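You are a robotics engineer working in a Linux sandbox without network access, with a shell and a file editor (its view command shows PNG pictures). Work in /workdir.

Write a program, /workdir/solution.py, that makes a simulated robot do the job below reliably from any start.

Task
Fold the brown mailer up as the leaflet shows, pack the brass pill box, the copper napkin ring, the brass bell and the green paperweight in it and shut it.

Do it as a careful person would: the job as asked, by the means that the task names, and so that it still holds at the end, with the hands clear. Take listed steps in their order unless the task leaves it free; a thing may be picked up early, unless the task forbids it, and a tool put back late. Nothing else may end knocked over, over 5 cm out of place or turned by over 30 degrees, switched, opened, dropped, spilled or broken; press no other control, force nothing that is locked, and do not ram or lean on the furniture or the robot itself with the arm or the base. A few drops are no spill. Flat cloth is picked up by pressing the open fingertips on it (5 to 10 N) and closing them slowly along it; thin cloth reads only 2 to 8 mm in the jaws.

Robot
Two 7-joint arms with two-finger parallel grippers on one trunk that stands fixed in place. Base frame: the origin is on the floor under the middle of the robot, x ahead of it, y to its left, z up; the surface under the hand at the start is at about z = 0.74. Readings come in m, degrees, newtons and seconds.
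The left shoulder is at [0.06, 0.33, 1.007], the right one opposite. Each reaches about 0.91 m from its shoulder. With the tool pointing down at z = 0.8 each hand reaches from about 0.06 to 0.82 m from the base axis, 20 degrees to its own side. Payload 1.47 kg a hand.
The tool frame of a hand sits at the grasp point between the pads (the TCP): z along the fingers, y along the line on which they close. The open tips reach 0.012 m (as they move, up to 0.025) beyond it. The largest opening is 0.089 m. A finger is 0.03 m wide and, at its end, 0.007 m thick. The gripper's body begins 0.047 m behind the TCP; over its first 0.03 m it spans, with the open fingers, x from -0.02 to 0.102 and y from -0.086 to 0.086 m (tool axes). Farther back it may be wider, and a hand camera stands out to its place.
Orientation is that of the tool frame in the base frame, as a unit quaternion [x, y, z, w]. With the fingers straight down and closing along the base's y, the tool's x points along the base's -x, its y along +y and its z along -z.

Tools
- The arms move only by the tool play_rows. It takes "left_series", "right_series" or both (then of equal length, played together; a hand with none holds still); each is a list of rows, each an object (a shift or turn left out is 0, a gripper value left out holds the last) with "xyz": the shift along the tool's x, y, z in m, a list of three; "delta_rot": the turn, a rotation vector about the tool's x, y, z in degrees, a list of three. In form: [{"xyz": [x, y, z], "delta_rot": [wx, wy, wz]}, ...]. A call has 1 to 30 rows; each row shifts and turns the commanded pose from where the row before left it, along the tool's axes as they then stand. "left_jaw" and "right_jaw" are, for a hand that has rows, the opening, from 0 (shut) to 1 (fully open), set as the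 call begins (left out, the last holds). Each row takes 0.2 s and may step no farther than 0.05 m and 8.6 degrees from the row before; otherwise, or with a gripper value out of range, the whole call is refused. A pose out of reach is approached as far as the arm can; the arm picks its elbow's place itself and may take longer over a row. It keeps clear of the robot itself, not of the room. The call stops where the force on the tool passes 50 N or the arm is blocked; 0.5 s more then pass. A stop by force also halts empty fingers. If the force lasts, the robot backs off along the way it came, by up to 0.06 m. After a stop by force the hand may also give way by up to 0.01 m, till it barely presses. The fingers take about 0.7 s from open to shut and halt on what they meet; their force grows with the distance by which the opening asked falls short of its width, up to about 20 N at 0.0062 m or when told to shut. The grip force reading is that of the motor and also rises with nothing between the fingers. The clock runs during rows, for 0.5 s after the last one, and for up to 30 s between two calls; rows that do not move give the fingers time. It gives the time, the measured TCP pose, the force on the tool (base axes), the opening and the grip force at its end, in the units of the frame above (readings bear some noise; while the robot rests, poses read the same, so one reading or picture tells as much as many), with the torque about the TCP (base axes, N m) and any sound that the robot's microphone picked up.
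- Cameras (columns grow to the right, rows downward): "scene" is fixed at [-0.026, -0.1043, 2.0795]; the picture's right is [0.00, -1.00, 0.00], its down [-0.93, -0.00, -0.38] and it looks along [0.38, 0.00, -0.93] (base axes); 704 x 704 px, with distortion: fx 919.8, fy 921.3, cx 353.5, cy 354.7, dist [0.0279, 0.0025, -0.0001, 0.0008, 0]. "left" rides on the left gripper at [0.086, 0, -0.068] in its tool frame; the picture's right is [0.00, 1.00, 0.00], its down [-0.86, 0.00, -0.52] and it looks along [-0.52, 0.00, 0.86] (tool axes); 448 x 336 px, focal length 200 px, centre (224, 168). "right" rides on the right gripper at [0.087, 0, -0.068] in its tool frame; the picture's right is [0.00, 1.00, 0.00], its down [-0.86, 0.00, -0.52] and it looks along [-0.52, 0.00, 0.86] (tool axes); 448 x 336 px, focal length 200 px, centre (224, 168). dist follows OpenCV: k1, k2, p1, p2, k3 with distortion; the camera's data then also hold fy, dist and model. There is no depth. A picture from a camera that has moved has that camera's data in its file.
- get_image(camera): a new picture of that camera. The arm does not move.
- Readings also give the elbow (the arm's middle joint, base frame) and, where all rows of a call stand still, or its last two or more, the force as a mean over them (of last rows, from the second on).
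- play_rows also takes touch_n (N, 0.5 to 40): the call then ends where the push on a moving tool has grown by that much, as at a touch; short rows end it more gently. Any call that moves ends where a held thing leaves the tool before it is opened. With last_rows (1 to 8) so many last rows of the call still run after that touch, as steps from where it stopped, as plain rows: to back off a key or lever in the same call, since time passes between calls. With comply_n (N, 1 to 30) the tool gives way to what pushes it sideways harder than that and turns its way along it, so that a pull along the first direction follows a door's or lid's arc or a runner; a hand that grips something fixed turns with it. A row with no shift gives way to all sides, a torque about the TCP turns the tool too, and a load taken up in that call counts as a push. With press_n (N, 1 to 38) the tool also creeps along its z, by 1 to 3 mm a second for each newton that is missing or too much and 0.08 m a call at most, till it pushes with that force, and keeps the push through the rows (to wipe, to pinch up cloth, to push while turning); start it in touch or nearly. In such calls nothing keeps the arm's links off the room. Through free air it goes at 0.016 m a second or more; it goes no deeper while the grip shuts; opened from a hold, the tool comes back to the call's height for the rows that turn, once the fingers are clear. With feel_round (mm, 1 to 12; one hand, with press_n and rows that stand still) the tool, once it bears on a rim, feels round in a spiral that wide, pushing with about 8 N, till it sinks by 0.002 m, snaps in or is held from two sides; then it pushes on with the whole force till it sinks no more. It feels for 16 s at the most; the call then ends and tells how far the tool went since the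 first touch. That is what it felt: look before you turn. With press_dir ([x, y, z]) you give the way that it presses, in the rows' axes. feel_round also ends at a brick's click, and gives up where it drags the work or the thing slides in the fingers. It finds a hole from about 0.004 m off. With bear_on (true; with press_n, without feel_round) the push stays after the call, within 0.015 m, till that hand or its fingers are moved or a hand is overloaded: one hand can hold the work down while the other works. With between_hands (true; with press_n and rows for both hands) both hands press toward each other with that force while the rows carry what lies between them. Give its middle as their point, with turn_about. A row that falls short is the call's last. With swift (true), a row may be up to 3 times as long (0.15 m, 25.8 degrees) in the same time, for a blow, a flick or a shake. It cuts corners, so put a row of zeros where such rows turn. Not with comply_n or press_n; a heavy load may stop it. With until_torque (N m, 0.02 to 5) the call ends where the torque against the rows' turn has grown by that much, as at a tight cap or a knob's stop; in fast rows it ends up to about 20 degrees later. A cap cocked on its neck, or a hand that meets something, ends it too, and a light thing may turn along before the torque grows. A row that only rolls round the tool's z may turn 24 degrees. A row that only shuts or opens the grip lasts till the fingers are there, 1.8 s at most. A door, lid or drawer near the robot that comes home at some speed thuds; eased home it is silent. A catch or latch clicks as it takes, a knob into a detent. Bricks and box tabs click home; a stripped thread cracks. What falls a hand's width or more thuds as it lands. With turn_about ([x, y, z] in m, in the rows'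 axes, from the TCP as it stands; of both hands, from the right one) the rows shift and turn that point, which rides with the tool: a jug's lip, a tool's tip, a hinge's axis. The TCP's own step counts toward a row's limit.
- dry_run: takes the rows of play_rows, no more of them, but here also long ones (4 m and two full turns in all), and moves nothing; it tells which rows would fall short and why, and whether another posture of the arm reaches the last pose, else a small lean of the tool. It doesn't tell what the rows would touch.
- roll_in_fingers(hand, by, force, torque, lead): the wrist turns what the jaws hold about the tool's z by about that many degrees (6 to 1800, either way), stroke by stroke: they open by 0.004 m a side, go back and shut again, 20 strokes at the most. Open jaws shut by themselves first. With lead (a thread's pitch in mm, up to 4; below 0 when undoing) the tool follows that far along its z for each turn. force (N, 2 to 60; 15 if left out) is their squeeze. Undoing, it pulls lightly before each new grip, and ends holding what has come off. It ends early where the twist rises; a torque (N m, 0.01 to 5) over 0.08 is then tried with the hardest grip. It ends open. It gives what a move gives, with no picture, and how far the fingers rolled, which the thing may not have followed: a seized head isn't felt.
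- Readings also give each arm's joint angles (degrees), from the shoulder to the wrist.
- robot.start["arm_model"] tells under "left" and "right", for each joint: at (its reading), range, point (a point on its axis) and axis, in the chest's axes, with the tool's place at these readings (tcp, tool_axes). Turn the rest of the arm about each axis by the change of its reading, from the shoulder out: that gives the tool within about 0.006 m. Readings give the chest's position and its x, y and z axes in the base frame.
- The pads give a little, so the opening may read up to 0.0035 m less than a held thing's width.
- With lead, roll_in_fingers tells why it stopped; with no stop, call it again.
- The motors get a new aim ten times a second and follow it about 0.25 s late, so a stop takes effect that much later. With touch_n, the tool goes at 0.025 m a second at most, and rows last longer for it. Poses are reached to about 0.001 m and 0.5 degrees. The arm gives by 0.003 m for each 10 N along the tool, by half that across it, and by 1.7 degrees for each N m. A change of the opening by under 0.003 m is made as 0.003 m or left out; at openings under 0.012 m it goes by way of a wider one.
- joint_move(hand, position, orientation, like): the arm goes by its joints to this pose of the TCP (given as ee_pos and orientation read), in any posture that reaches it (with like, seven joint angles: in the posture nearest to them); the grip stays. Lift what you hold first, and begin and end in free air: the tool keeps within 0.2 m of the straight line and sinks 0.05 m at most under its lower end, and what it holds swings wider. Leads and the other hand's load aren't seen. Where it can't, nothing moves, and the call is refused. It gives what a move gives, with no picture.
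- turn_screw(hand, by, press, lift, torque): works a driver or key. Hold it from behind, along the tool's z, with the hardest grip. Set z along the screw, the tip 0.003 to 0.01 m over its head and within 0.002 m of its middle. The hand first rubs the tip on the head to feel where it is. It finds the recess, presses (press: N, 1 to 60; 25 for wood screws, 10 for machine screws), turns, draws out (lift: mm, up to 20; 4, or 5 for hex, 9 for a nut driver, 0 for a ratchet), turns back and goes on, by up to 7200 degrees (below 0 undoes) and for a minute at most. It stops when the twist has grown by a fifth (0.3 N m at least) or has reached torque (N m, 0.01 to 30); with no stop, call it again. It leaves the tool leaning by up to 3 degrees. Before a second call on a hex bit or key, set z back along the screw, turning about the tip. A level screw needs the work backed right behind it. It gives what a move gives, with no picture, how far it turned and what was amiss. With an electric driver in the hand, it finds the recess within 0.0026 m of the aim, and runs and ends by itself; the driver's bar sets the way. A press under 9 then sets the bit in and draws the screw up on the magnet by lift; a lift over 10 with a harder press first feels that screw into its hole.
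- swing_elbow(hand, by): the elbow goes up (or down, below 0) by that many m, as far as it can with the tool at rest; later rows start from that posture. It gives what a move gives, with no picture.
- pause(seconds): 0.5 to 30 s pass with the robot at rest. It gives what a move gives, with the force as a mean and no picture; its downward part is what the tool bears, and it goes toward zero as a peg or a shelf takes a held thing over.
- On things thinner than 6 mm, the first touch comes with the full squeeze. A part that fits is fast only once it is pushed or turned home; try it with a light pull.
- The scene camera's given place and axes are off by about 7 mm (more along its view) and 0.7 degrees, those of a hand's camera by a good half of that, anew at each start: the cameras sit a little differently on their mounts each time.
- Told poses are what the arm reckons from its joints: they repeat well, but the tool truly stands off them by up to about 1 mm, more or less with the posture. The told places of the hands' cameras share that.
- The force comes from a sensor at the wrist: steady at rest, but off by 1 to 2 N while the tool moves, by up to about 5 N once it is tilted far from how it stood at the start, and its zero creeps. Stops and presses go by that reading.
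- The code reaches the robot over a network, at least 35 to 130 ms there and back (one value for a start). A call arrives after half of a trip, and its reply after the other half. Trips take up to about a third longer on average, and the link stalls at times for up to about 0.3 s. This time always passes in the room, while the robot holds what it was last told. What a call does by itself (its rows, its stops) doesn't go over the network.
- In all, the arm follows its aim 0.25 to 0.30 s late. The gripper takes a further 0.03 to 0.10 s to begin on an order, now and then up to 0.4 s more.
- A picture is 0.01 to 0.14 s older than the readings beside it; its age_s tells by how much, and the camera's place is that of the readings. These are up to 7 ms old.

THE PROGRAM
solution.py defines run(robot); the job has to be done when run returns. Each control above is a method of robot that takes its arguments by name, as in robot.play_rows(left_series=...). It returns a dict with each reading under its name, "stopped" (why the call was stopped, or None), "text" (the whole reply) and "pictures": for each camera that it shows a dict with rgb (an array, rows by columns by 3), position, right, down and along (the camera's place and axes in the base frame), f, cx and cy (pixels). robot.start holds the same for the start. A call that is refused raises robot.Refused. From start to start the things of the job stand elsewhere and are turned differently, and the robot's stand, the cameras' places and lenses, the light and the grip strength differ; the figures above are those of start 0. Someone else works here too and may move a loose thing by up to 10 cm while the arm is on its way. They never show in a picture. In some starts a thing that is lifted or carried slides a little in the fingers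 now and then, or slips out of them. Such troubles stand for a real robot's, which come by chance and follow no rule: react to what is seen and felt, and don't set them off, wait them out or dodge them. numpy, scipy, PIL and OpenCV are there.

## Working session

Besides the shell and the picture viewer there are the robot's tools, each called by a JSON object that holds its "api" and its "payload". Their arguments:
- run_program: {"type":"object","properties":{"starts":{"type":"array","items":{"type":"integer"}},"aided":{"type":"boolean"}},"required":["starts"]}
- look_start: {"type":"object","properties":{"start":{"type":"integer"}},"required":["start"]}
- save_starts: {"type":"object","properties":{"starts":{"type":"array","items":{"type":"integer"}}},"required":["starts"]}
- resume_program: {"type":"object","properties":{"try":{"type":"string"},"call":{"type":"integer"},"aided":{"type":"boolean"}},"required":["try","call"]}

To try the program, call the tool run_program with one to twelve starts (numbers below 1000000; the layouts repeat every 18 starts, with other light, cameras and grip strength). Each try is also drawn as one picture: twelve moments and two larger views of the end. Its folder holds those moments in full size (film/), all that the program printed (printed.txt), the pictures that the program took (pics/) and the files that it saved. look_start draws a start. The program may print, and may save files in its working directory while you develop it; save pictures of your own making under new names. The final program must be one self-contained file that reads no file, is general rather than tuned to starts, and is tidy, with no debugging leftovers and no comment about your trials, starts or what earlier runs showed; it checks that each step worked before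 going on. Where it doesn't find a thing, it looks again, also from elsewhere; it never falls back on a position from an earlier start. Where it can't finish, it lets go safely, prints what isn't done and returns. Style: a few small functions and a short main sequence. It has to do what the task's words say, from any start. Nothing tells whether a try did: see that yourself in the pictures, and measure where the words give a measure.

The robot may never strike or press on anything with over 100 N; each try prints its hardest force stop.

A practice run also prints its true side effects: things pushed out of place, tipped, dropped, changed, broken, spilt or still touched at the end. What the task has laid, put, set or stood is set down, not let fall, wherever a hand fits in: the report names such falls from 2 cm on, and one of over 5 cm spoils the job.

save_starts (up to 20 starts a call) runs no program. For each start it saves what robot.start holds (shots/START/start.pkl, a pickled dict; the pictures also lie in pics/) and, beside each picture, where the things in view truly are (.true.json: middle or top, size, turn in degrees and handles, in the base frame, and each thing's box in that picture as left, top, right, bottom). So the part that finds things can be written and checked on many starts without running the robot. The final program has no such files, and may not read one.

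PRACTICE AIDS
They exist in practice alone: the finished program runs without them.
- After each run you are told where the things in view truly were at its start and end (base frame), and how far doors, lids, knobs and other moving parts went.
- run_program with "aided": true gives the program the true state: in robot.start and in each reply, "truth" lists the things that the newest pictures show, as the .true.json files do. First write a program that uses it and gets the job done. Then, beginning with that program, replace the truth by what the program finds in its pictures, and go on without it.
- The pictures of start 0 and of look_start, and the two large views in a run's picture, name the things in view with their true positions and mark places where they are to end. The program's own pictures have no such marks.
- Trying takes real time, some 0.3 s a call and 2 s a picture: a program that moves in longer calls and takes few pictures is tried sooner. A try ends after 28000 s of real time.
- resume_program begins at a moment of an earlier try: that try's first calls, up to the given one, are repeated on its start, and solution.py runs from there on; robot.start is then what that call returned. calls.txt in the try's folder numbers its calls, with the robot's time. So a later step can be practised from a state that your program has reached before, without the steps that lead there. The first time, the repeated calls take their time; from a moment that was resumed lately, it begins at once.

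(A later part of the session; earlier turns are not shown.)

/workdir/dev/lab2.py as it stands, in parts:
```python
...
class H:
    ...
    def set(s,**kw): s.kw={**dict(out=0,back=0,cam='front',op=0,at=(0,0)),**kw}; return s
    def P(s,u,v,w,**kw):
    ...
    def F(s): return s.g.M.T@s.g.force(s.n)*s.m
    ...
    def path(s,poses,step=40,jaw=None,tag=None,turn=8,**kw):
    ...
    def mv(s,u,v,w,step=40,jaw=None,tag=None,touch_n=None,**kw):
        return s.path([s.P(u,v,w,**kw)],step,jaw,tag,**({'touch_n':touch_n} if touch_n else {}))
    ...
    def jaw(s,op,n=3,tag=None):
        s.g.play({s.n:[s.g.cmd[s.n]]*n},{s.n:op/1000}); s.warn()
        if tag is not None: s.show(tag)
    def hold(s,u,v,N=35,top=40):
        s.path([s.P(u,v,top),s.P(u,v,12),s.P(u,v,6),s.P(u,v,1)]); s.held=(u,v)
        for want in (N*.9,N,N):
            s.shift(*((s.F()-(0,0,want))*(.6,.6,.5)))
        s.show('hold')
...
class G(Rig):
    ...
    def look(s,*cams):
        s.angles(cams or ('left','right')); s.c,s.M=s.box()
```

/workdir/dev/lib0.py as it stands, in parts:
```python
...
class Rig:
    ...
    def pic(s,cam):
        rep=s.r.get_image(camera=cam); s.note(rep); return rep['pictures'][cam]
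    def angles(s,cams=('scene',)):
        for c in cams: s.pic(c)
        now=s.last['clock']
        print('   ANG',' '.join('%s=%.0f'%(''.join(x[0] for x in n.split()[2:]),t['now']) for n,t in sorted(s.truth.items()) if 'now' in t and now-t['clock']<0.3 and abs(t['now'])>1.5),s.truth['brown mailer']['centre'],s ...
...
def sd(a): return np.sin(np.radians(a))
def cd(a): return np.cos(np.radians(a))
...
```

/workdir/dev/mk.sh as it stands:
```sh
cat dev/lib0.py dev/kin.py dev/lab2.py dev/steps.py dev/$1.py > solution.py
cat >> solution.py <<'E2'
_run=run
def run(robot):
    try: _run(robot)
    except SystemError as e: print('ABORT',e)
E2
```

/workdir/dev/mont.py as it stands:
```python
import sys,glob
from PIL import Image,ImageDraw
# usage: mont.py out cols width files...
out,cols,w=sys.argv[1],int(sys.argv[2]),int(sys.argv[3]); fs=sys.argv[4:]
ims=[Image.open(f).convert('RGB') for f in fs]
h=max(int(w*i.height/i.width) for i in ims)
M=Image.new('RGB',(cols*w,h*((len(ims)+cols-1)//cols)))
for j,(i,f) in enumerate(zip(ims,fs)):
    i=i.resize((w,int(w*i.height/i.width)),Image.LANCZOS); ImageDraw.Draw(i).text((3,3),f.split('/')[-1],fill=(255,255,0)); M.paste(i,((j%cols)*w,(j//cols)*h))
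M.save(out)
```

{"api": "resume_program", "payload": {"try": "040_start17", "call": 218, "aided": true}}

```text
start 17: the program ran to its end; ended at 229 s after 29 calls; force stops 0; side effects: order box left front ear is still touched; order box left back ear is still touched; picture: runs/041_start17/film.png
truly, at the start (base frame, m): brown mailer middle [0.475, -0.036, 0.741], turned -85.0 degrees; brass pill box middle [0.407, 0.306, 0.751], turned 72.0 degrees; brown mailer inside top [0.479, -0.036, 0.743], turned -85.0 degrees; copper napkin ring middle [0.607, 0.298, 0.753], turned 92.0 degrees; brass bell middle [0.394, -0.298, 0.756], turned -61.0 degrees; green paperweight middle [0.634, -0.183, 0.749], turned 23.0 degrees; brown mailer left inner wall middle [0.459, 0.15, 0.741], turned to 0.0 degrees (shut 90.0, open 0.0); brown mailer left wall top middle [0.461, 0.118, 0.741], turned to 0.0 degrees (shut 90.0, open 0.0); brown mailer left outer wall middle [0.464, 0.086, 0.741], turned to -0.0 degrees (shut 90.0, open 0.0); brown mailer left back ear middle [0.551, 0.087, 0.741], turned to 0.0 degrees (shut 90.0, open 0.0); brown mailer left front ear middle [0.378, 0.072, 0.741], turned to -0.0 degrees (shut 90.0, open 0.0); brown mailer right front ear middle [0.398, -0.16, 0.741], turned to -0.0 degrees (shut 90.0, open 0.0); brown mailer right wall top middle [0.488, -0.191, 0.741], turned to 0.0 degrees (shut 90.0, open 0.0); brown mailer right inner wall middle [0.491, -0.222, 0.741], turned to 0.0 degrees (shut 90.0, open 0.0); brown mailer right outer wall middle [0.485, -0.159, 0.741], turned to -0.0 degrees (shut 90.0, open 0.0); brown mailer left lid wing middle [0.641, 0.082, 0.741], turned to 0.0 degrees (shut 90.0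, open 0.0)
truly, at the end (base frame, m): brown mailer middle [0.481, -0.052, 0.741], turned -88.0 degrees; brass pill box middle [0.407, 0.306, 0.751], turned 72.0 degrees; brown mailer inside top [0.485, -0.052, 0.743], turned -88.0 degrees; copper napkin ring middle [0.607, 0.298, 0.753], turned 92.0 degrees; brass bell middle [0.392, -0.377, 0.756], turned -60.0 degrees; green paperweight middle [0.634, -0.183, 0.749], turned 23.0 degrees; brown mailer right wall top middle [0.484, -0.143, 0.801], turned to 69.7 degrees (shut 90.0, open 0.0); brown mailer left front ear middle [0.446, 0.033, 0.769], turned to 96.9 degrees (shut 90.0, open 0.0); brown mailer left back ear middle [0.512, 0.03, 0.769], turned to 108.8 degrees (shut 90.0, open 0.0); brown mailer right inner wall middle [0.484, -0.138, 0.773], turned to 106.3 degrees (shut 90.0, open 0.0); brown mailer right lid wing middle [0.541, -0.154, 0.858], turned to 0.3 degrees (shut 90.0, open 0.0); brown mailer right outer wall middle [0.484, -0.146, 0.771], turned to 89.7 degrees (shut 90.0, open 0.0); brown mailer left outer wall middle [0.477, 0.07, 0.742], turned to 0.1 degrees (shut 90.0, open 0.0); brown mailer left lid wing middle [0.527, 0.051, 0.858], turned to 20.6 degrees (shut 90.0, open 0.0); brown mailer left wall top middle [0.476, 0.102, 0.742], turned to -0.0 degrees (shut 90.0, open 0.0); brown mailer lid middle [0.538, -0.051, 0.857], turned to -1.0 degrees (shut 90.0, open 0.0)
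truly, parts that move: brown mailer left inner wall turns from 90 (shut) to 0 (open) degrees: 0 at the start, 0 to 0 on the way, -0 at the end; brown mailer left wall top turns from 90 (shut) to 0 (open) degrees: 0 at the start, 0 to 0 on the way, -0 at the end; brown mailer left outer wall turns from 90 (shut) to 0 (open) degrees: -0 at the start, -0 to 0.4 on the way, 0.1 at the end; brown mailer left back ear turns from 90 (shut) to 0 (open) degrees: 0 at the start, 0 to 115.7 on the way, 108.8 at the end; brown mailer left front ear turns from 90 (shut) to 0 (open) degrees: -0 at the start, -0 to 109.4 on the way, 96.9 at the end; brown mailer right front ear turns from 90 (shut) to 0 (open) degrees: -0 at the start, -0 to 90 on the way, 89.5 at the end; brown mailer right wall top turns from 90 (shut) to 0 (open) degrees: 0 at the start, -0.1 to 99.5 on the way, 69.7 at the end; brown mailer right inner wall turns from 90 (shut) to 0 (open) degrees: 0 at the start, -0.1 to 110.6 on the way, 106.3 at the end
   ANG bw=92 fw=92 lbe=112 lfe=100 llw=21 rbe=90 rfe=90 riw=107 row=90 rwt=70 [0.481, -0.049, 0.741] -88.0 0
64 r [83.6 -0.4 62.7] F [-0.5 -2.2  4.2] op 0.0 t 222.3
   ANG bw=92 fw=92 lbe=112 lfe=100 llw=21 rfe=90 riw=106 row=90 rwt=70 [0.481, -0.049, 0.741] -88.0 0
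62 r [83.6 -0.5 62.2] F [-0.6 -3.6  6.7] op 0.0 t 223.2
   ANG bw=92 fw=92 lbe=112 lfe=100 llw=21 riw=106 row=90 rwt=70 [0.481, -0.049, 0.741] -88.0 0
60 r [83.5 -0.2 61.4] F [-0.2 -5.2 11. ] op 0.0 t 224.1
   ANG bw=92 fw=91 lbe=112 lfe=100 llw=21 riw=106 row=90 rwt=70 [0.481, -0.049, 0.741] -88.0 0
58 r [81.9  0.5 60.8] F [-2.5 -3.2 11.6] op 0.0 t 225.2
   ANG bw=92 fw=91 lbe=112 lfe=100 llw=21 riw=106 row=90 rwt=70 [0.481, -0.049, 0.741] -88.0 0
55 r [81.8  0.4 60.3] F [-2.1 -5.3 16.9] op 0.0 t 226.1
   ANG bw=92 fw=91 lbe=112 lfe=100 llw=21 riw=106 row=90 rwt=70 [0.481, -0.049, 0.741] -88.0 0
52 r [81.   0.3 55.5] F [-3.5 -3.5 13.8] op 0.0 t 227.0
   ANG fw=91 lbe=110 lfe=98 llw=21 riw=106 row=90 rwt=70 [0.482, -0.051, 0.741] -88.0 0
48 r [81.1  0.3 55.5] F [-3.  -8.1 22.8] op 0.0 t 227.9
   ANG fw=91 lbe=110 lfe=98 llw=21 riw=106 row=90 rwt=70 [0.482, -0.051, 0.741] -88.0 0
   ANG lbe=109 lfe=97 llw=21 riw=106 row=90 rwt=70 [0.481, -0.052, 0.741] -88.0 0
```

```bash
cd /workdir && cat > dev/e14.py <<'E'
def run(robot):
    g=G(robot); g.look('left','right')
    print(robot.start['text']); print(list(robot.start))
    B=g.R; A=g.L; cams=[A.n,B.n]
    B.set(cam='front',pad=(1,0))
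    B.path([B.P(96,0,14,op=14)]*2,jaw=14)
    B.path([B.P(96,25,24,op=14,back=-27)],tag='lean')
    B.path([B.P(95,25,24,op=10,back=-27)]*2,jaw=10.5,tag='narrow'); g.angles(cams)
    for w in (20,17,14,11,8,5):
        B.path([B.P(95,25,w,op=10,back=-27)],tag=w); g.angles(cams)
        if B.F()[2]>30: break
    B.path([B.P(95,25,24,op=10,back=-27)])
    B.jaw(30)
    g.look(A.n,B.n,'scene')
E
sh dev/mk.sh e14
```

```text
(no output)
```

{"api": "resume_program", "payload": {"try": "040_start17", "call": 212, "aided": true}}

```text
start 17: the program ran to its end; ended at 229 s after 30 calls; force stops 0; side effects: order box left front ear is still touched; order box left back ear is still touched; order box right inner is still touched; picture: runs/042_start17/film.png
truly, at the start (base frame, m): brown mailer middle [0.475, -0.036, 0.741], turned -85.0 degrees; brass pill box middle [0.407, 0.306, 0.751], turned 72.0 degrees; brown mailer inside top [0.479, -0.036, 0.743], turned -85.0 degrees; copper napkin ring middle [0.607, 0.298, 0.753], turned 92.0 degrees; brass bell middle [0.394, -0.298, 0.756], turned -61.0 degrees; green paperweight middle [0.634, -0.183, 0.749], turned 23.0 degrees; brown mailer left inner wall middle [0.459, 0.15, 0.741], turned to 0.0 degrees (shut 90.0, open 0.0); brown mailer left wall top middle [0.461, 0.118, 0.741], turned to 0.0 degrees (shut 90.0, open 0.0); brown mailer left outer wall middle [0.464, 0.086, 0.741], turned to -0.0 degrees (shut 90.0, open 0.0); brown mailer left back ear middle [0.551, 0.087, 0.741], turned to 0.0 degrees (shut 90.0, open 0.0); brown mailer left front ear middle [0.378, 0.072, 0.741], turned to -0.0 degrees (shut 90.0, open 0.0); brown mailer right front ear middle [0.398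, -0.16, 0.741], turned to -0.0 degrees (shut 90.0, open 0.0); brown mailer right wall top middle [0.488, -0.191, 0.741], turned to 0.0 degrees (shut 90.0, open 0.0); brown mailer right inner wall middle [0.491, -0.222, 0.741], turned to 0.0 degrees (shut 90.0, open 0.0); brown mailer right outer wall middle [0.485, -0.159, 0.741], turned to -0.0 degrees (shut 90.0, open 0.0); brown mailer left lid wing middle [0.641, 0.082, 0.741], turned to 0.0 degrees (shut 90.0, open 0.0)
truly, at the end (base frame, m): brown mailer middle [0.481, -0.052, 0.741], turned -88.0 degrees; brass pill box middle [0.407, 0.306, 0.751], turned 72.0 degrees; brown mailer inside top [0.485, -0.052, 0.743], turned -88.0 degrees; copper napkin ring middle [0.607, 0.298, 0.753], turned 92.0 degrees; brass bell middle [0.392, -0.377, 0.756], turned -60.0 degrees; green paperweight middle [0.634, -0.183, 0.749], turned 23.0 degrees; brown mailer right inner wall middle [0.484, -0.132, 0.775], turned to 94.7 degrees (shut 90.0, open 0.0); brown mailer right outer wall middle [0.485, -0.146, 0.771], turned to 88.7 degrees (shut 90.0, open 0.0); brown mailer right wall top middle [0.485, -0.143, 0.801], turned to 69.7 degrees (shut 90.0, open 0.0); brown mailer right front ear middle [0.453, -0.143, 0.769], turned to 89.5 degrees (shut 90.0, open 0.0); brown mailer left front ear middle [0.446, 0.033, 0.769], turned to 97.3 degrees (shut 90.0, open 0.0); brown mailer left back ear middle [0.512, 0.031, 0.769], turned to 109.1 degrees (shut 90.0, open 0.0); brown mailer left outer wall middle [0.477, 0.071, 0.742], turned to 0.8 degrees (shut 90.0, open 0.0); brown mailer left lid wing middle [0.527, 0.052, 0.858], turned to 20.6 degrees (shut 90.0, open 0.0); brown mailer right lid wing middle [0.542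, -0.153, 0.858], turned to 0.3 degrees (shut 90.0, open 0.0); brown mailer left wall top middle [0.476, 0.103, 0.742], turned to 0.0 degrees (shut 90.0, open 0.0)
truly, parts that move: brown mailer left inner wall turns from 90 (shut) to 0 (open) degrees: 0 at the start, 0 to 0 on the way, -0 at the end; brown mailer left wall top turns from 90 (shut) to 0 (open) degrees: 0 at the start, 0 to 0 on the way, 0 at the end; brown mailer left outer wall turns from 90 (shut) to 0 (open) degrees: -0 at the start, -0 to 2.2 on the way, 0.8 at the end; brown mailer left back ear turns from 90 (shut) to 0 (open) degrees: 0 at the start, 0 to 115.7 on the way, 109.1 at the end; brown mailer left front ear turns from 90 (shut) to 0 (open) degrees: -0 at the start, -0 to 109.4 on the way, 97.3 at the end; brown mailer right front ear turns from 90 (shut) to 0 (open) degrees: -0 at the start, -0 to 90 on the way, 89.5 at the end; brown mailer right wall top turns from 90 (shut) to 0 (open) degrees: 0 at the start, -0.1 to 99.5 on the way, 69.7 at the end; brown mailer right inner wall turns from 90 (shut) to 0 (open) degrees: 0 at the start, -0.1 to 110.8 on the way, 94.7 at the end
1 rbe=90 rfe=90 riw=111 row=90 rwt=69 [0.481, -0.049, 0.741] -88.0 0
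clock: 217.0
left_ee_pos: [0.4777, 0.0239, 0.8027]
left_orientation: [0.696, 0.712, 0.026, 0.085]
left_ft_force: [-0.3, -0.6, 5.7]
left_torque: [0.05, -0.04, 0.01]
left_opening: 0.0255
left_grip_force: 0.1
left_joint angles: [45.4, 18.3, -8.7, 127.1, 2.4, 24.7, 126.7]
left_elbow: [0.1649, 0.235, 1.269]
right_ee_pos: [0.4838, -0.1395, 0.7781]
right_orientation: [-0.018, 1.0, 0.002, 0.0]
right_ft_force: [-2.5, 2.0, 5.6]
right_torque: [-0.1, -0.17, 0.0]
right_opening: 0.0093
right_grip_force: 13.0
right_joint angles: [85.6, 37.2, -62.8, 126.3, 48.6, 46.1, 168.3]
right_elbow: [0.1221, -0.1381, 1.2262]
right joints allow a turn about the tool's z of: [10.0, -360.0]
chest position: [-0.0001, 0.0001, 1.007]
chest axes: [[1.0, 0.0, 0.0002], [0.0, 1.0, 0.0], [-0.0002, 0.0, 1.0]]
['stopped', 'text', 'clock', 'left_ee_pos', 'left_orientation', 'left_ft_force', 'left_torque', 'left_opening', 'left_grip_force', 'left_joint angles', 'left_elbow', 'right_ee_pos', 'right_orientation', 'right_ft_force', 'right_torque', 'right_opening', 'right_grip_force', 'right_joint angles', 'right_elbow', "right joints allow a turn about the tool's z of", 'chest position', 'chest axes', 'truth', 'pictures', 'arm_model']
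lean r [97.2 23.4 21.6] F [-0.5 -0.6 -0.6] op 13.6 t 219.5
narrow r [94.5 24.  21.3] F [-3.2 -0.7 -0.8] op 11.6 t 220.5
   ANG lbe=112 lfe=100 llw=21 rbe=90 rfe=90 riw=108 row=90 rwt=70 [0.481, -0.05, 0.741] -88.0 0
20 r [95.1 24.9 18.7] F [-2.2  0.3  3.2] op 10.4 t 222.0
   ANG lbe=112 lfe=100 llw=21 rbe=90 rfe=90 riw=110 row=90 rwt=69 [0.481, -0.05, 0.741] -88.0 0
17 r [95.7 24.9 17.1] F [-1.7 -0.9  5.9] op 9.6 t 222.8
   ANG lbe=112 lfe=100 llw=21 rbe=90 rfe=90 riw=110 row=90 rwt=70 [0.481, -0.05, 0.741] -88.0 0
14 r [95.4 25.  14.4] F [-1.3 -0.9  6.6] op 9.6 t 223.7
   ANG lbe=112 lfe=100 llw=21 rbe=90 rfe=90 riw=110 row=90 rwt=70 [0.481, -0.05, 0.741] -88.0 0
11 r [95.7 25.  12.4] F [-1.8 -1.5  9.5] op 9.6 t 224.6
   ANG lbe=112 lfe=100 llw=21 rbe=90 rfe=90 riw=111 row=90 rwt=69 [0.481, -0.05, 0.741] -88.0 0
8 r [95.7 24.6 11.6] F [-2.1 -3.7 18.2] op 9.6 t 225.5
   ANG lbe=112 lfe=100 llw=21 rbe=90 rfe=90 riw=111 row=90 rwt=69 [0.481, -0.05, 0.741] -88.0 0
5 r [95.6 24.2 10.9] F [-3.2 -4.6 28. ] op 9.6 t 226.4
   ANG lbe=111 lfe=100 llw=21 rbe=90 rfe=90 riw=110 row=90 rwt=70 [0.481, -0.05, 0.741] -88.0 0
   ANG lbe=109 lfe=97 llw=21 rbe=90 rfe=90 riw=95 row=89 rwt=70 [0.481, -0.052, 0.741] -88.0 0
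```

```bash
cd /workdir && python3 -c "
import cv2
a=cv2.imread('runs/040_start17/pics/244_left.png')[120:200,110:300]
b=cv2.imread('runs/040_start17/pics/251_right.png')[90:250,170:265]
a=cv2.resize(a,None,fx=6,fy=6,interpolation=cv2.INTER_CUBIC)
import numpy as np
a=(255*(a/255.)**.7).astype('uint8')
cv2.imwrite('/tmp/m.png',a)
"; cat runs/040_start17/pics/244_left.json; cat dev/top.py dev/rect.py
```

```text
{"position": [0.4655, 0.1159, 0.8605], "right": [0.9875, 0.0287, 0.1545], "down": [-0.0677, -0.8093, 0.5836], "along": [0.1418, -0.5867, -0.7973], "f": 200.3, "cx": 224.0, "cy": 168.0, "age_s": 0.03}import sys; sys.path.insert(0,'dev')
from rect import *
ims=[]
for i in range(18):
    d=pickle.load(open(f'shots/{i}/start.pkl','rb')); p=d['pictures']['scene']
    Y,X=np.meshgrid(np.arange(0.75,-0.75,-.0045),np.arange(1.1,0.05,-.0045))
    px=proj(p,np.stack([X,Y,X*0+.74],-1)).astype(np.float32)
    im=cv2.remap(p['rgb'],px[...,0],px[...,1],cv2.INTER_AREA).copy()
    for x in(.2,.3,.4,.7,.8): r=int((1.1-x)/.0045); cv2.line(im,(0,r),(400,r),(255,255,0) if x==.3 else (255,0,0),1)
    cv2.line(im,(167,0),(167,300),(255,0,0),1)
    cv2.putText(im,str(i),(5,20),0,.6,(255,255,0),2); ims.append(im)
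    print(i,p['position'],round(p['f']),d['left_ee_pos'],d['right_ee_pos'],d['chest position'])
cv2.imwrite('/tmp/a.png',np.vstack([np.hstack(ims[k:k+6]) for k in(0,6,12)])[...,::-1])
import pickle,json,glob,numpy as np,cv2,sys
def proj(p,X):
    d=X-p['position']; z=d@p['along']; x=d@p['right']/z; y=d@p['down']/z
    if 'dist' in p:
        k1,k2,p1,p2,k3=p['dist']; r=x*x+y*y; s=1+k1*r+k2*r*r+k3*r**3
        x,y=x*s+2*p1*x*y+p2*(r+2*x*x),y*s+p1*(r+2*y*y)+2*p2*x*y
    return np.stack([p['cx']+p['f']*x,p['cy']+p.get('fy',p['f'])*y],-1)
if __name__=='__main__':
    i=7
    d=pickle.load(open(f'shots/{i}/start.pkl','rb'))
    p=d['pictures']['scene']
    c=np.array([.412,.024,.743]);a=np.radians(-91)
    u=np.array([np.cos(a),np.sin(a),0]);v=np.array([-np.sin(a),np.cos(a),0])
    s=3
    U,V=np.meshgrid(np.arange(-240*s,240*s)/s/1000,np.arange(310*s,-140*s,-1)/s/1000)
    px=proj(p,c+U[...,None]*u+V[...,None]*v).astype(np.float32)
    im=cv2.remap(p['rgb'],px[...,0],px[...,1],cv2.INTER_CUBIC)
    cv2.imwrite('/tmp/r.png',im[...,::-1])
```

View /tmp/m.png

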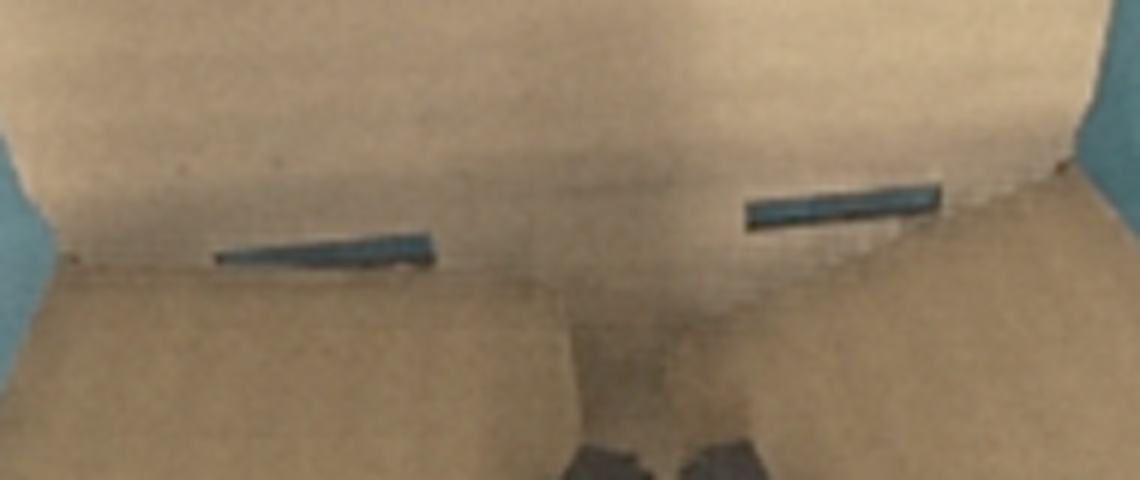

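```bash
cd /workdir && cat > dev/e14.py <<'E'
def run(robot):
    g=G(robot); g.look('left','right')
    B=g.R; A=g.L; cams=[A.n,B.n]
    B.set(cam='front',pad=(1,0))
    B.path([B.P(104,0,75,op=30),B.P(180,0,100,op=30)])
    A.set(cam='out',op=24); A.path([A.P(72,3,60),A.P(120,-10,100)]); g.angles(cams)
    A.path([A.P(-20,-10,80)]); g.angles(cams)
    A.path([A.P(-60,0,66,op=60)],jaw=60); g.angles(cams)
    A.path([A.P(-50,0,20,op=60)]); g.angles(cams)
    A.path([A.P(-66,0,12,op=60)]); g.angles(cams)
    robot.pause(seconds=20)
    g.look(A.n,B.n,'scene')
    print([(n[13:],t['now']) for n,t in g.truth.items() if 'now' in t])
E
sh dev/mk.sh e14
```

```text
(no output)
```

{"api": "resume_program", "payload": {"try": "040_start17", "call": 218, "aided": true}}

```text
start 17: the program ran to its end; ended at 249 s after 22 calls; force stops 0; side effects: none; picture: runs/043_start17/film.png
truly, at the start (base frame, m): brown mailer middle [0.475, -0.036, 0.741], turned -85.0 degrees; brass pill box middle [0.407, 0.306, 0.751], turned 72.0 degrees; brown mailer inside top [0.479, -0.036, 0.743], turned -85.0 degrees; copper napkin ring middle [0.607, 0.298, 0.753], turned 92.0 degrees; brass bell middle [0.394, -0.298, 0.756], turned -61.0 degrees; green paperweight middle [0.634, -0.183, 0.749], turned 23.0 degrees; brown mailer left inner wall middle [0.459, 0.15, 0.741], turned to 0.0 degrees (shut 90.0, open 0.0); brown mailer left wall top middle [0.461, 0.118, 0.741], turned to 0.0 degrees (shut 90.0, open 0.0); brown mailer left outer wall middle [0.464, 0.086, 0.741], turned to -0.0 degrees (shut 90.0, open 0.0); brown mailer left back ear middle [0.551, 0.087, 0.741], turned to 0.0 degrees (shut 90.0, open 0.0); brown mailer left front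 ear middle [0.378, 0.072, 0.741], turned to -0.0 degrees (shut 90.0, open 0.0); brown mailer right front ear middle [0.398, -0.16, 0.741], turned to -0.0 degrees (shut 90.0, open 0.0); brown mailer right wall top middle [0.488, -0.191, 0.741], turned to 0.0 degrees (shut 90.0, open 0.0); brown mailer right inner wall middle [0.491, -0.222, 0.741], turned to 0.0 degrees (shut 90.0, open 0.0); brown mailer right outer wall middle [0.485, -0.159, 0.741], turned to -0.0 degrees (shut 90.0, open 0.0); brown mailer left lid wing middle [0.641, 0.082, 0.741], turned to 0.0 degrees (shut 90.0, open 0.0)
truly, at the end (base frame, m): brown mailer middle [0.487, -0.052, 0.741], turned -85.0 degrees; brown mailer inside top [0.491, -0.052, 0.743], turned -85.0 degrees; copper napkin ring middle [0.607, 0.298, 0.753], turned 92.0 degrees; brass bell middle [0.392, -0.377, 0.756], turned -60.0 degrees; green paperweight middle [0.634, -0.183, 0.749], turned 23.0 degrees; brown mailer right inner wall middle [0.495, -0.137, 0.773], turned to 106.3 degrees (shut 90.0, open 0.0); brown mailer right outer wall middle [0.495, -0.146, 0.771], turned to 89.6 degrees (shut 90.0, open 0.0); brown mailer right front ear middle [0.459, -0.145, 0.772], turned to 89.6 degrees (shut 90.0, open 0.0); brown mailer right wall top middle [0.495, -0.142, 0.801], turned to 69.8 degrees (shut 90.0, open 0.0); brown mailer right back ear middle [0.532, -0.139, 0.772], turned to 89.5 degrees (shut 90.0, open 0.0); brown mailer front wall middle [0.425, -0.058, 0.77], turned to 82.7 degrees (shut 90.0, open 0.0); brown mailer back wall middle [0.55, -0.047, 0.77], turned to 82.8 degrees (shut 90.0, open 0.0); brown mailer right lid wing middle [0.57, -0.149, 0.857], turned to 0.3 degrees (shut 90.0, open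 0.0); brown mailer lid middle [0.561, -0.046, 0.856], turned to -0.4 degrees (shut 90.0, open 0.0); brown mailer left front ear middle [0.443, 0.038, 0.772], turned to 80.8 degrees (shut 90.0, open 0.0); brown mailer left outer wall middle [0.477, 0.07, 0.742], turned to 0.1 degrees (shut 90.0, open 0.0)
truly, parts that move: brown mailer left inner wall turns from 90 (shut) to 0 (open) degrees: 0 at the start, 0 to 0 on the way, -0 at the end; brown mailer left wall top turns from 90 (shut) to 0 (open) degrees: 0 at the start, 0 to 0 on the way, -0 at the end; brown mailer left outer wall turns from 90 (shut) to 0 (open) degrees: -0 at the start, -0 to 0.2 on the way, 0.1 at the end; brown mailer left back ear turns from 90 (shut) to 0 (open) degrees: 0 at the start, 0 to 111.8 on the way, 82.6 at the end; brown mailer left front ear turns from 90 (shut) to 0 (open) degrees: -0 at the start, -0 to 99.9 on the way, 80.8 at the end; brown mailer right front ear turns from 90 (shut) to 0 (open) degrees: -0 at the start, -0 to 89.6 on the way, 89.6 at the end; brown mailer right wall top turns from 90 (shut) to 0 (open) degrees: 0 at the start, 0 to 69.8 on the way, 69.8 at the end; brown mailer right inner wall turns from 90 (shut) to 0 (open) degrees: 0 at the start, 0 to 106.6 on the way, 106.3 at the end
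   ANG bw=92 fw=92 lbe=112 lfe=100 llw=21 rfe=90 riw=107 row=90 rwt=70 [0.481, -0.049, 0.741] -88.0 0
   resync left [-0.0014  0.0013 -0.0039]
   ANG lbe=83 lfe=81 llw=21 rfe=90 riw=106 row=90 rwt=70 [0.481, -0.049, 0.741] -88.0 0
   ANG bw=83 fw=83 lfe=81 rbe=90 rfe=90 riw=106 row=90 rwt=70 [0.481, -0.049, 0.741] -88.0 0
   ANG bw=83 fw=83 rbe=90 rfe=90 riw=106 row=90 rwt=70 [0.482, -0.05, 0.742] -88.0 0
   ANG bw=83 fw=83 llw=21 rbe=90 rfe=90 riw=106 row=90 rwt=70 [0.487, -0.052, 0.741] -85.0 0
   ANG bw=83 fw=83 llw=21 rbe=90 rfe=90 riw=106 row=90 rwt=70 [0.487, -0.052, 0.741] -85.0 0
   ANG bw=83 fw=83 lfe=81 llw=21 rbe=90 rfe=90 riw=106 row=90 rwt=70 [0.487, -0.052, 0.741] -85.0 0
[('right inner wall', 106.3), ('right outer wall', 89.6), ('right wall top', 69.8), ('right front ear', 89.6), ('left front ear', 80.8), ('left back ear', 82.6), ('left outer wall', 0.1), ('left lid wing', 20.6), ('front wall', 82.7), ('back wall', 82.8), ('left wall top', -0.0), ('lid', -0.4), ('left inner wall', -0.0), ('right lid wing', 0.3), ('tuck flap', -1.2), ('right back ear', 89.5)]
```

```bash
cd /workdir/runs/043_start17/pics; python3 ../../../dev/mont.py /tmp/m.png 2 672 $(ls *_left.png | tail -5 | head -4)
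```

```text
(no output)
```

View /tmp/m.png

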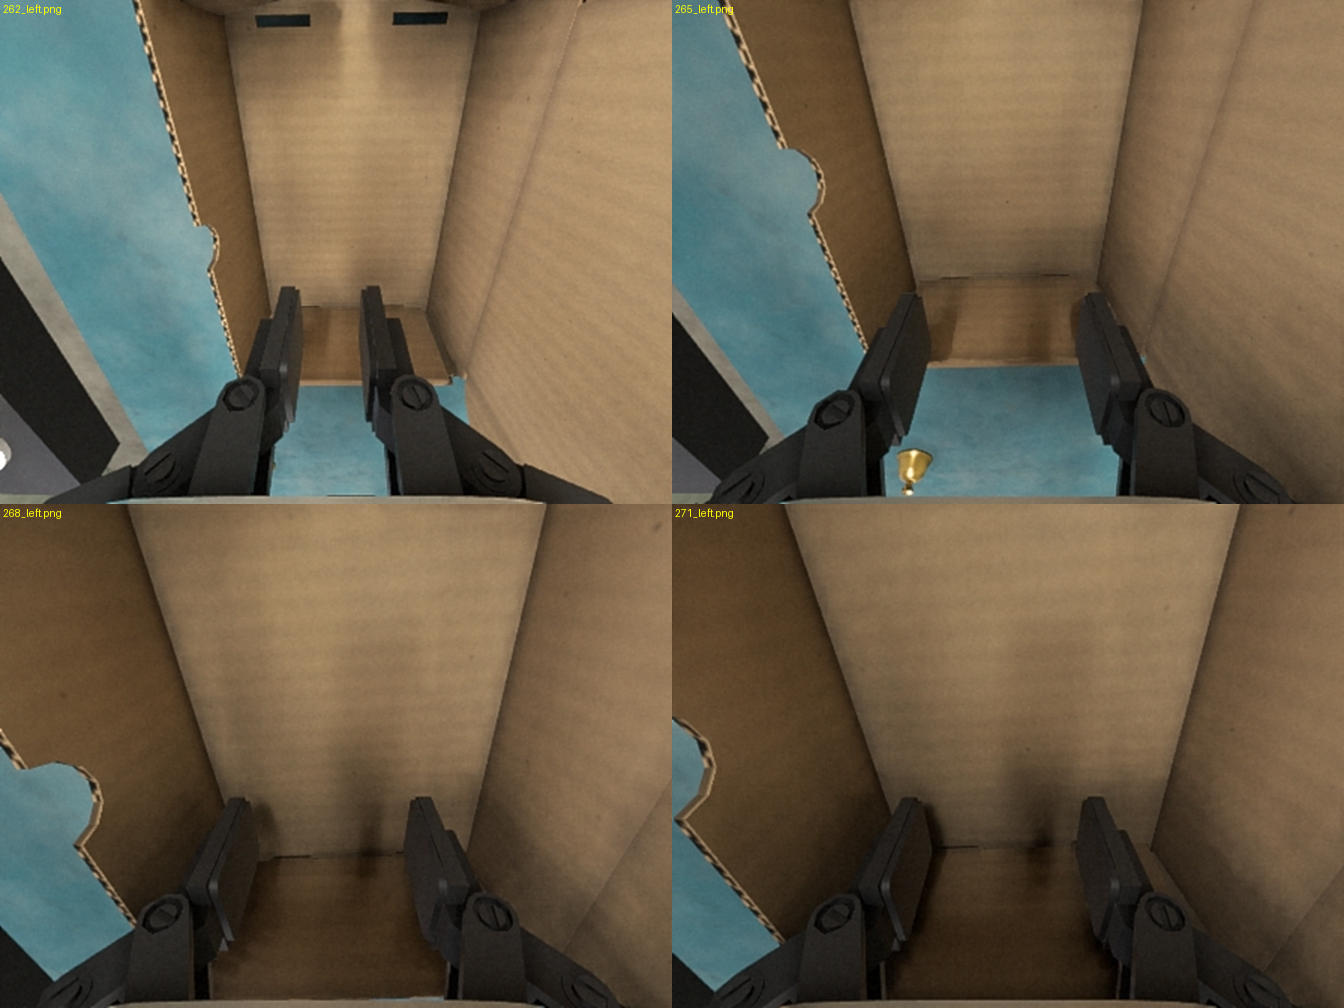

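```bash
cd /workdir && python3 - <<'E'
import json,glob,numpy as np
t=json.load(open(glob.glob('shots/7/pics/*scene.true.json')[0]))
t=t['things'] if isinstance(t,dict) else t
for x in t:
    if 'right' in x['name'] or x['name']=='brown mailer' or 'tuck' in x['name']: print(x)
E
cat dev/geom0.py; python3 -c "
import cv2
a=cv2.imread('runs/043_start17/pics/268_left.png')[205:265,160:290]
b=cv2.imread('runs/043_start17/pics/265_left.png')[165:225,160:290]
import numpy as np
a=cv2.resize(np.vstack([a,b]),None,fx=8,fy=8,interpolation=cv2.INTER_CUBIC)
a=np.clip(a*1.9,0,255).astype('uint8')
cv2.imwrite('/tmp/m.png',a)
"; cat runs/043_start17/pics/26[58]_left.json
```

```text
{'name': 'brown mailer', 'centre': [0.412, 0.024, 0.741], 'size': [0.186, 0.118, 0.003], 'yaw': -91.0, 'tilt': 0, 'foot_top_z': [0.74, 0.743], 'box': [304, 369, 447, 466]}
{'name': 'brown mailer right inner wall', 'centre': [0.408, -0.162, 0.741], 'handles': [[0.408, -0.183, 0.741]], 'moves': 'turns', 'axis': [-1.0, 0.02, 0.0], 'pivot': [0.409, -0.134, 0.741], 'now': 0.0, 'shut_open': [90.0, 0.0], 'box': [486, 368, 537, 450]}
{'name': 'brown mailer right wall top', 'centre': [0.409, -0.131, 0.741], 'moves': 'turns', 'axis': [-1.0, 0.02, 0.0], 'pivot': [0.409, -0.127, 0.741], 'now': 0.0, 'shut_open': [90.0, 0.0], 'box': [481, 368, 495, 451]}
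{'name': 'brown mailer right outer wall', 'centre': [0.41, -0.098, 0.741], 'moves': 'turns', 'axis': [-1.0, 0.02, 0.0], 'pivot': [0.41, -0.069, 0.741], 'now': -0.0, 'shut_open': [90.0, 0.0], 'box': [438, 366, 491, 457]}
{'name': 'brown mailer right back ear', 'centre': [0.496, -0.093, 0.741], 'handles': [[0.492, -0.114, 0.741]], 'moves': 'turns', 'axis': [-1.0, 0.02, 0.0], 'pivot': [0.499, -0.067, 0.741], 'now': 0.0, 'shut_open': [90.0, 0.0], 'box': [433, 331, 475, 368]}
{'name': 'brown mailer right front ear', 'centre': [0.323, -0.09, 0.741], 'handles': [[0.327, -0.111, 0.741]], 'moves': 'turns', 'axis': [-1.0, 0.02, 0.0], 'pivot': [0.321, -0.064, 0.741], 'now': -0.0, 'shut_open': [90.0, 0.0], 'box': [444, 456, 488, 498]}
{'name': 'brown mailer right lid wing', 'centre': [0.586, -0.082, 0.741], 'handles': [[0.598, -0.102, 0.741]], 'moves': 'turns', 'axis': [-1.0, 0.02, 0.0], 'pivot': [0.583, -0.061, 0.741], 'now': 0.0, 'shut_open': [90.0, 0.0], 'box': [421, 257, 459, 327]}
import json,glob,numpy as np
from collections import defaultdict
acc=defaultdict(list)
for i in range(18):
    T={}
    for f in glob.glob(f'shots/{i}/pics/*.true.json'):
        for t in json.load(open(f))['things']: T[t['name']]=t
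    m=T['brown mailer']
    c=np.array(m['centre'])
    try:
        d=np.array(T['brown mailer right inner wall']['handles'][0])-np.array(T['brown mailer left inner wall']['handles'][0])
        a=np.arctan2(d[1],d[0])
    except KeyError: a=np.radians(m['yaw']); print('no',i)
    R=np.array([[np.cos(a),np.sin(a),0],[-np.sin(a),np.cos(a),0],[0,0,1]])
    for n,t in T.items():
        if 'mailer ' in n:
            for k in('centre','pivot','top'):
                if k in t: acc[n,k].append(R@(np.array(t[k])-c))
            if 'handles' in t:
                for j,h in enumerate(t['handles']): acc[n,'h%d'%j].append(R@(np.array(h)-c))
            if 'axis' in t: acc[n,'axis'].append(R@np.array(t['axis'])/1000); acc[n,'now'].append(np.array([t['now'],*t['shut_open']])/1000)
for k in sorted(acc): print(k,len(acc[k]),(np.mean(acc[k],0)*1000).round(1),(np.std(acc[k],0)*1000).round(1))
{"position": [0.4804, -0.0174, 0.8931], "right": [0.9997, 0.0231, 0.0064], "down": [0.0161, -0.844, 0.5362], "along": [0.0177, -0.5359, -0.844], "f": 200.3, "cx": 224.0, "cy": 168.0, "age_s": 0.05}{"position": [0.4799, -0.0116, 0.8477], "right": [0.9996, 0.027, -0.0032], "down": [0.0248, -0.8556, 0.517], "along": [0.0113, -0.5168, -0.856], "f": 200.3, "cx": 224.0, "cy": 168.0, "age_s": 0.049}
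```

View /tmp/m.png

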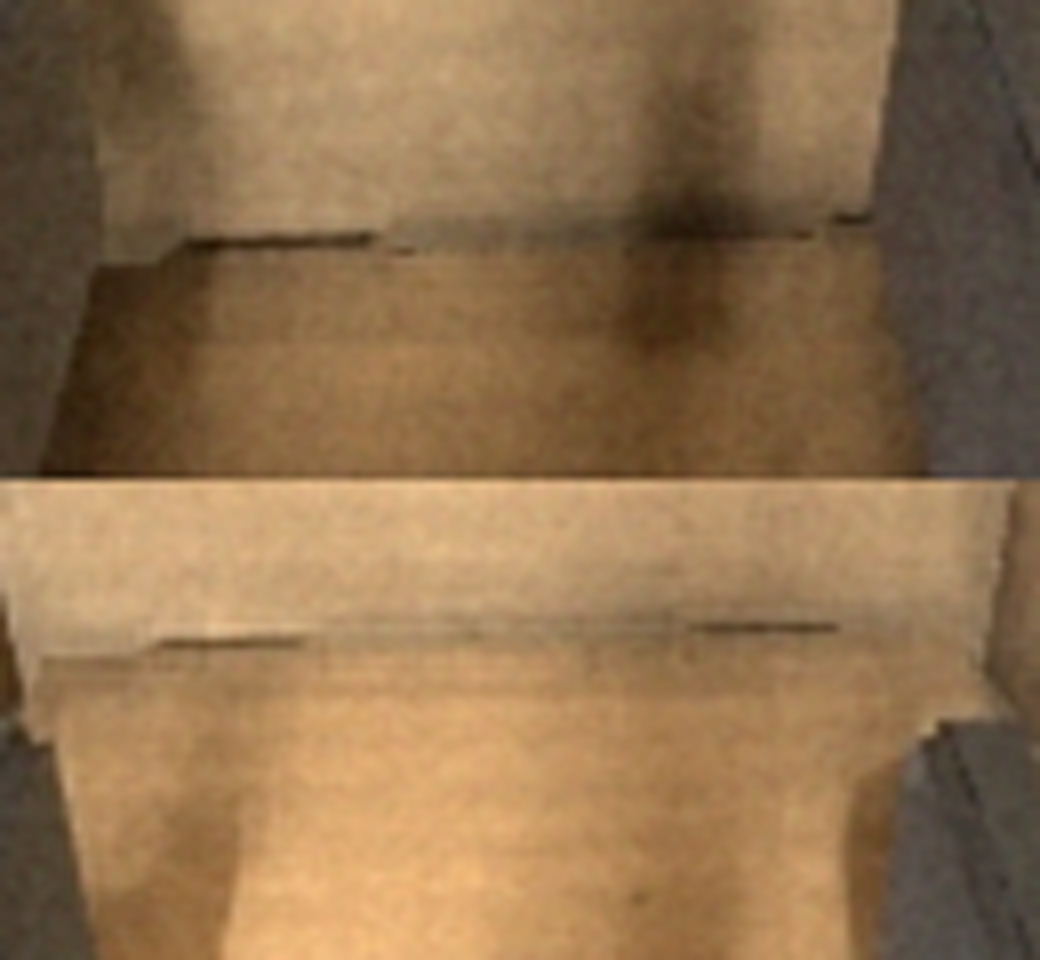

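```bash
cd /workdir && python3 dev/geom0.py | grep -v axis | grep -v left; grep -h '!' runs/*/printed.txt | cut -c1-60 | sort | uniq -c | sort -rn | head; cat > dev/e14.py <<'E'
def fine(g):
    for c in('left','right'): g.pic(c)
    a=[g.truth['brown mailer right '+n]['now'] for n in('outer wall','wall top','inner wall')]; s=np.cumsum(a)
    print('    ',a,'tab u %.2f w %.2f'%(93.2+cd(s)@[58,7,59],1.5+sd(s)@[58,7,59]),'T',(g.M.T@g.last['right_torque']).round(2),g.last['right_grip_force'])
def run(robot):
    g=G(robot); g.look('left','right')
    B=g.R; A=g.L; cams=[A.n,B.n]
    B.set(cam='front',pad=(1,0))
    B.path([B.P(104,0,75,op=30)])
    B.set(cam=-45)
    B.path([B.P(89,0,75)]*3,jaw=0)
    for w in (63,59,55,51,47,44):
        B.path([B.P(89,0,w)],tag=w); fine(g)
        if B.F()[2]>36: break
    B.path([B.P(89,0,75)]); fine(g)
    A.set(cam='out',op=24); A.path([A.P(72,3,60),A.P(120,-10,100)]); A.jaw(0); A.set(cam='out',out=20); A.hold(45,0,30)
    B.set(cam='out',out=5,back=-10); B.path([B.P(55,-40,75),B.P(55,-40,45)])
    for v in range(-58,-82,-3):
        B.mv(55,v,45,tag=v); fine(g); print(g.truth['brown mailer front wall']['now'])
E
sh dev/mk.sh e14
```

```text
no 4
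no 10
no 12
no 15
no 16
('brown mailer back wall', 'centre') 10 [-0.3 88.2  0. ] [0.4 0.5 0. ]
('brown mailer back wall', 'now') 10 [ 0. 90.  0.] [0. 0. 0.]
('brown mailer back wall', 'pivot') 10 [ 0.1 59.   0. ] [0.3 0.3 0. ]
('brown mailer front wall', 'centre') 5 [ -0.3 -87.8   0. ] [0.5 0.4 0. ]
('brown mailer front wall', 'now') 5 [ 0. 90.  0.] [0. 0. 0.]
('brown mailer front wall', 'pivot') 5 [ -0.1 -58.9   0. ] [0.4 0.2 0. ]
('brown mailer inside', 'top') 18 [0.1 4.  2. ] [0.3 0.2 0. ]
('brown mailer lid', 'centre') 6 [ -0.3 174.6   0. ] [0.6 0.3 0. ]
('brown mailer lid', 'now') 6 [ 0. 90.  0.] [0. 0. 0.]
('brown mailer lid', 'pivot') 6 [ -0.2 117.    0. ] [0.5 0.4 0. ]
('brown mailer right back ear', 'centre') 14 [116.   86.8   0. ] [0.5 0.5 0. ]
('brown mailer right back ear', 'h0') 14 [136.8  83.    0. ] [0.5 0.5 0. ]
('brown mailer right back ear', 'now') 14 [ 0. 90.  0.] [0. 0. 0.]
('brown mailer right back ear', 'pivot') 14 [89.7 88.8  0. ] [0.5 0.3 0. ]
('brown mailer right front ear', 'centre') 10 [116.2 -86.6   0. ] [0.5 0.6 0. ]
('brown mailer right front ear', 'h0') 10 [137.2 -82.6   0. ] [0.6 0.6 0. ]
('brown mailer right front ear', 'now') 10 [ 0. 90.  0.] [0. 0. 0.]
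('brown mailer right front ear', 'pivot') 10 [ 90.2 -88.8   0. ] [0.6 0.3 0. ]
('brown mailer right inner wall', 'centre') 15 [186.6   0.2   0. ] [0.3 0.7 0. ]
('brown mailer right inner wall', 'h0') 15 [2.074e+02 2.000e-01 0.000e+00] [0.4 0.5 0. ]
('brown mailer right inner wall', 'now') 15 [ 0. 90.  0.] [0. 0. 0.]
('brown mailer right inner wall', 'pivot') 15 [158.2   0.2   0. ] [0.2 0.6 0. ]
('brown mailer right lid wing', 'centre') 8 [102.9 175.7   0. ] [0.5 0.4 0. ]
('brown mailer right lid wing', 'h0') 8 [122.6 188.5   0. ] [0.6 0.4 0. ]
('brown mailer right lid wing', 'now') 8 [ 0. 90.  0.] [0. 0. 0.]
('brown mailer right lid wing', 'pivot') 8 [ 81.5 173.    0. ] [0.4 0.4 0. ]
('brown mailer right outer wall', 'centre') 14 [1.226e+02 1.000e-01 0.000e+00] [0.5 0.5 0. ]
('brown mailer right outer wall', 'now') 14 [ 0. 90.  0.] [0. 0. 0.]
('brown mailer right outer wall', 'pivot') 14 [93.3  0.1  0. ] [0.4 0.4 0. ]
('brown mailer right wall top', 'centre') 16 [155.    0.2   0. ] [0.3 0.5 0. ]
('brown mailer right wall top', 'now') 16 [ 0. 90.  0.] [0. 0. 0.]
('brown mailer right wall top', 'pivot') 16 [151.3   0.3   0. ] [0.4 0.6 0. ]
('brown mailer tuck flap', 'centre') 4 [ -0.7 257.    0. ] [1.4 0.4 0. ]
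('brown mailer tuck flap', 'h0') 4 [ -0.6 274.4   0. ] [1.4 0.3 0. ]
('brown mailer tuck flap', 'now') 4 [ 0. 90.  0.] [0. 0. 0.]
('brown mailer tuck flap', 'pivot') 4 [ -0.4 231.6   0. ] [1.  0.5 0. ]
     15      ! left hand out of reach, approached as far as the arm 
     11      ! right hand out of reach, approached as far as the arm
      1     print('   ANG',{n.replace('brown mailer ',''):t['now'] f
```

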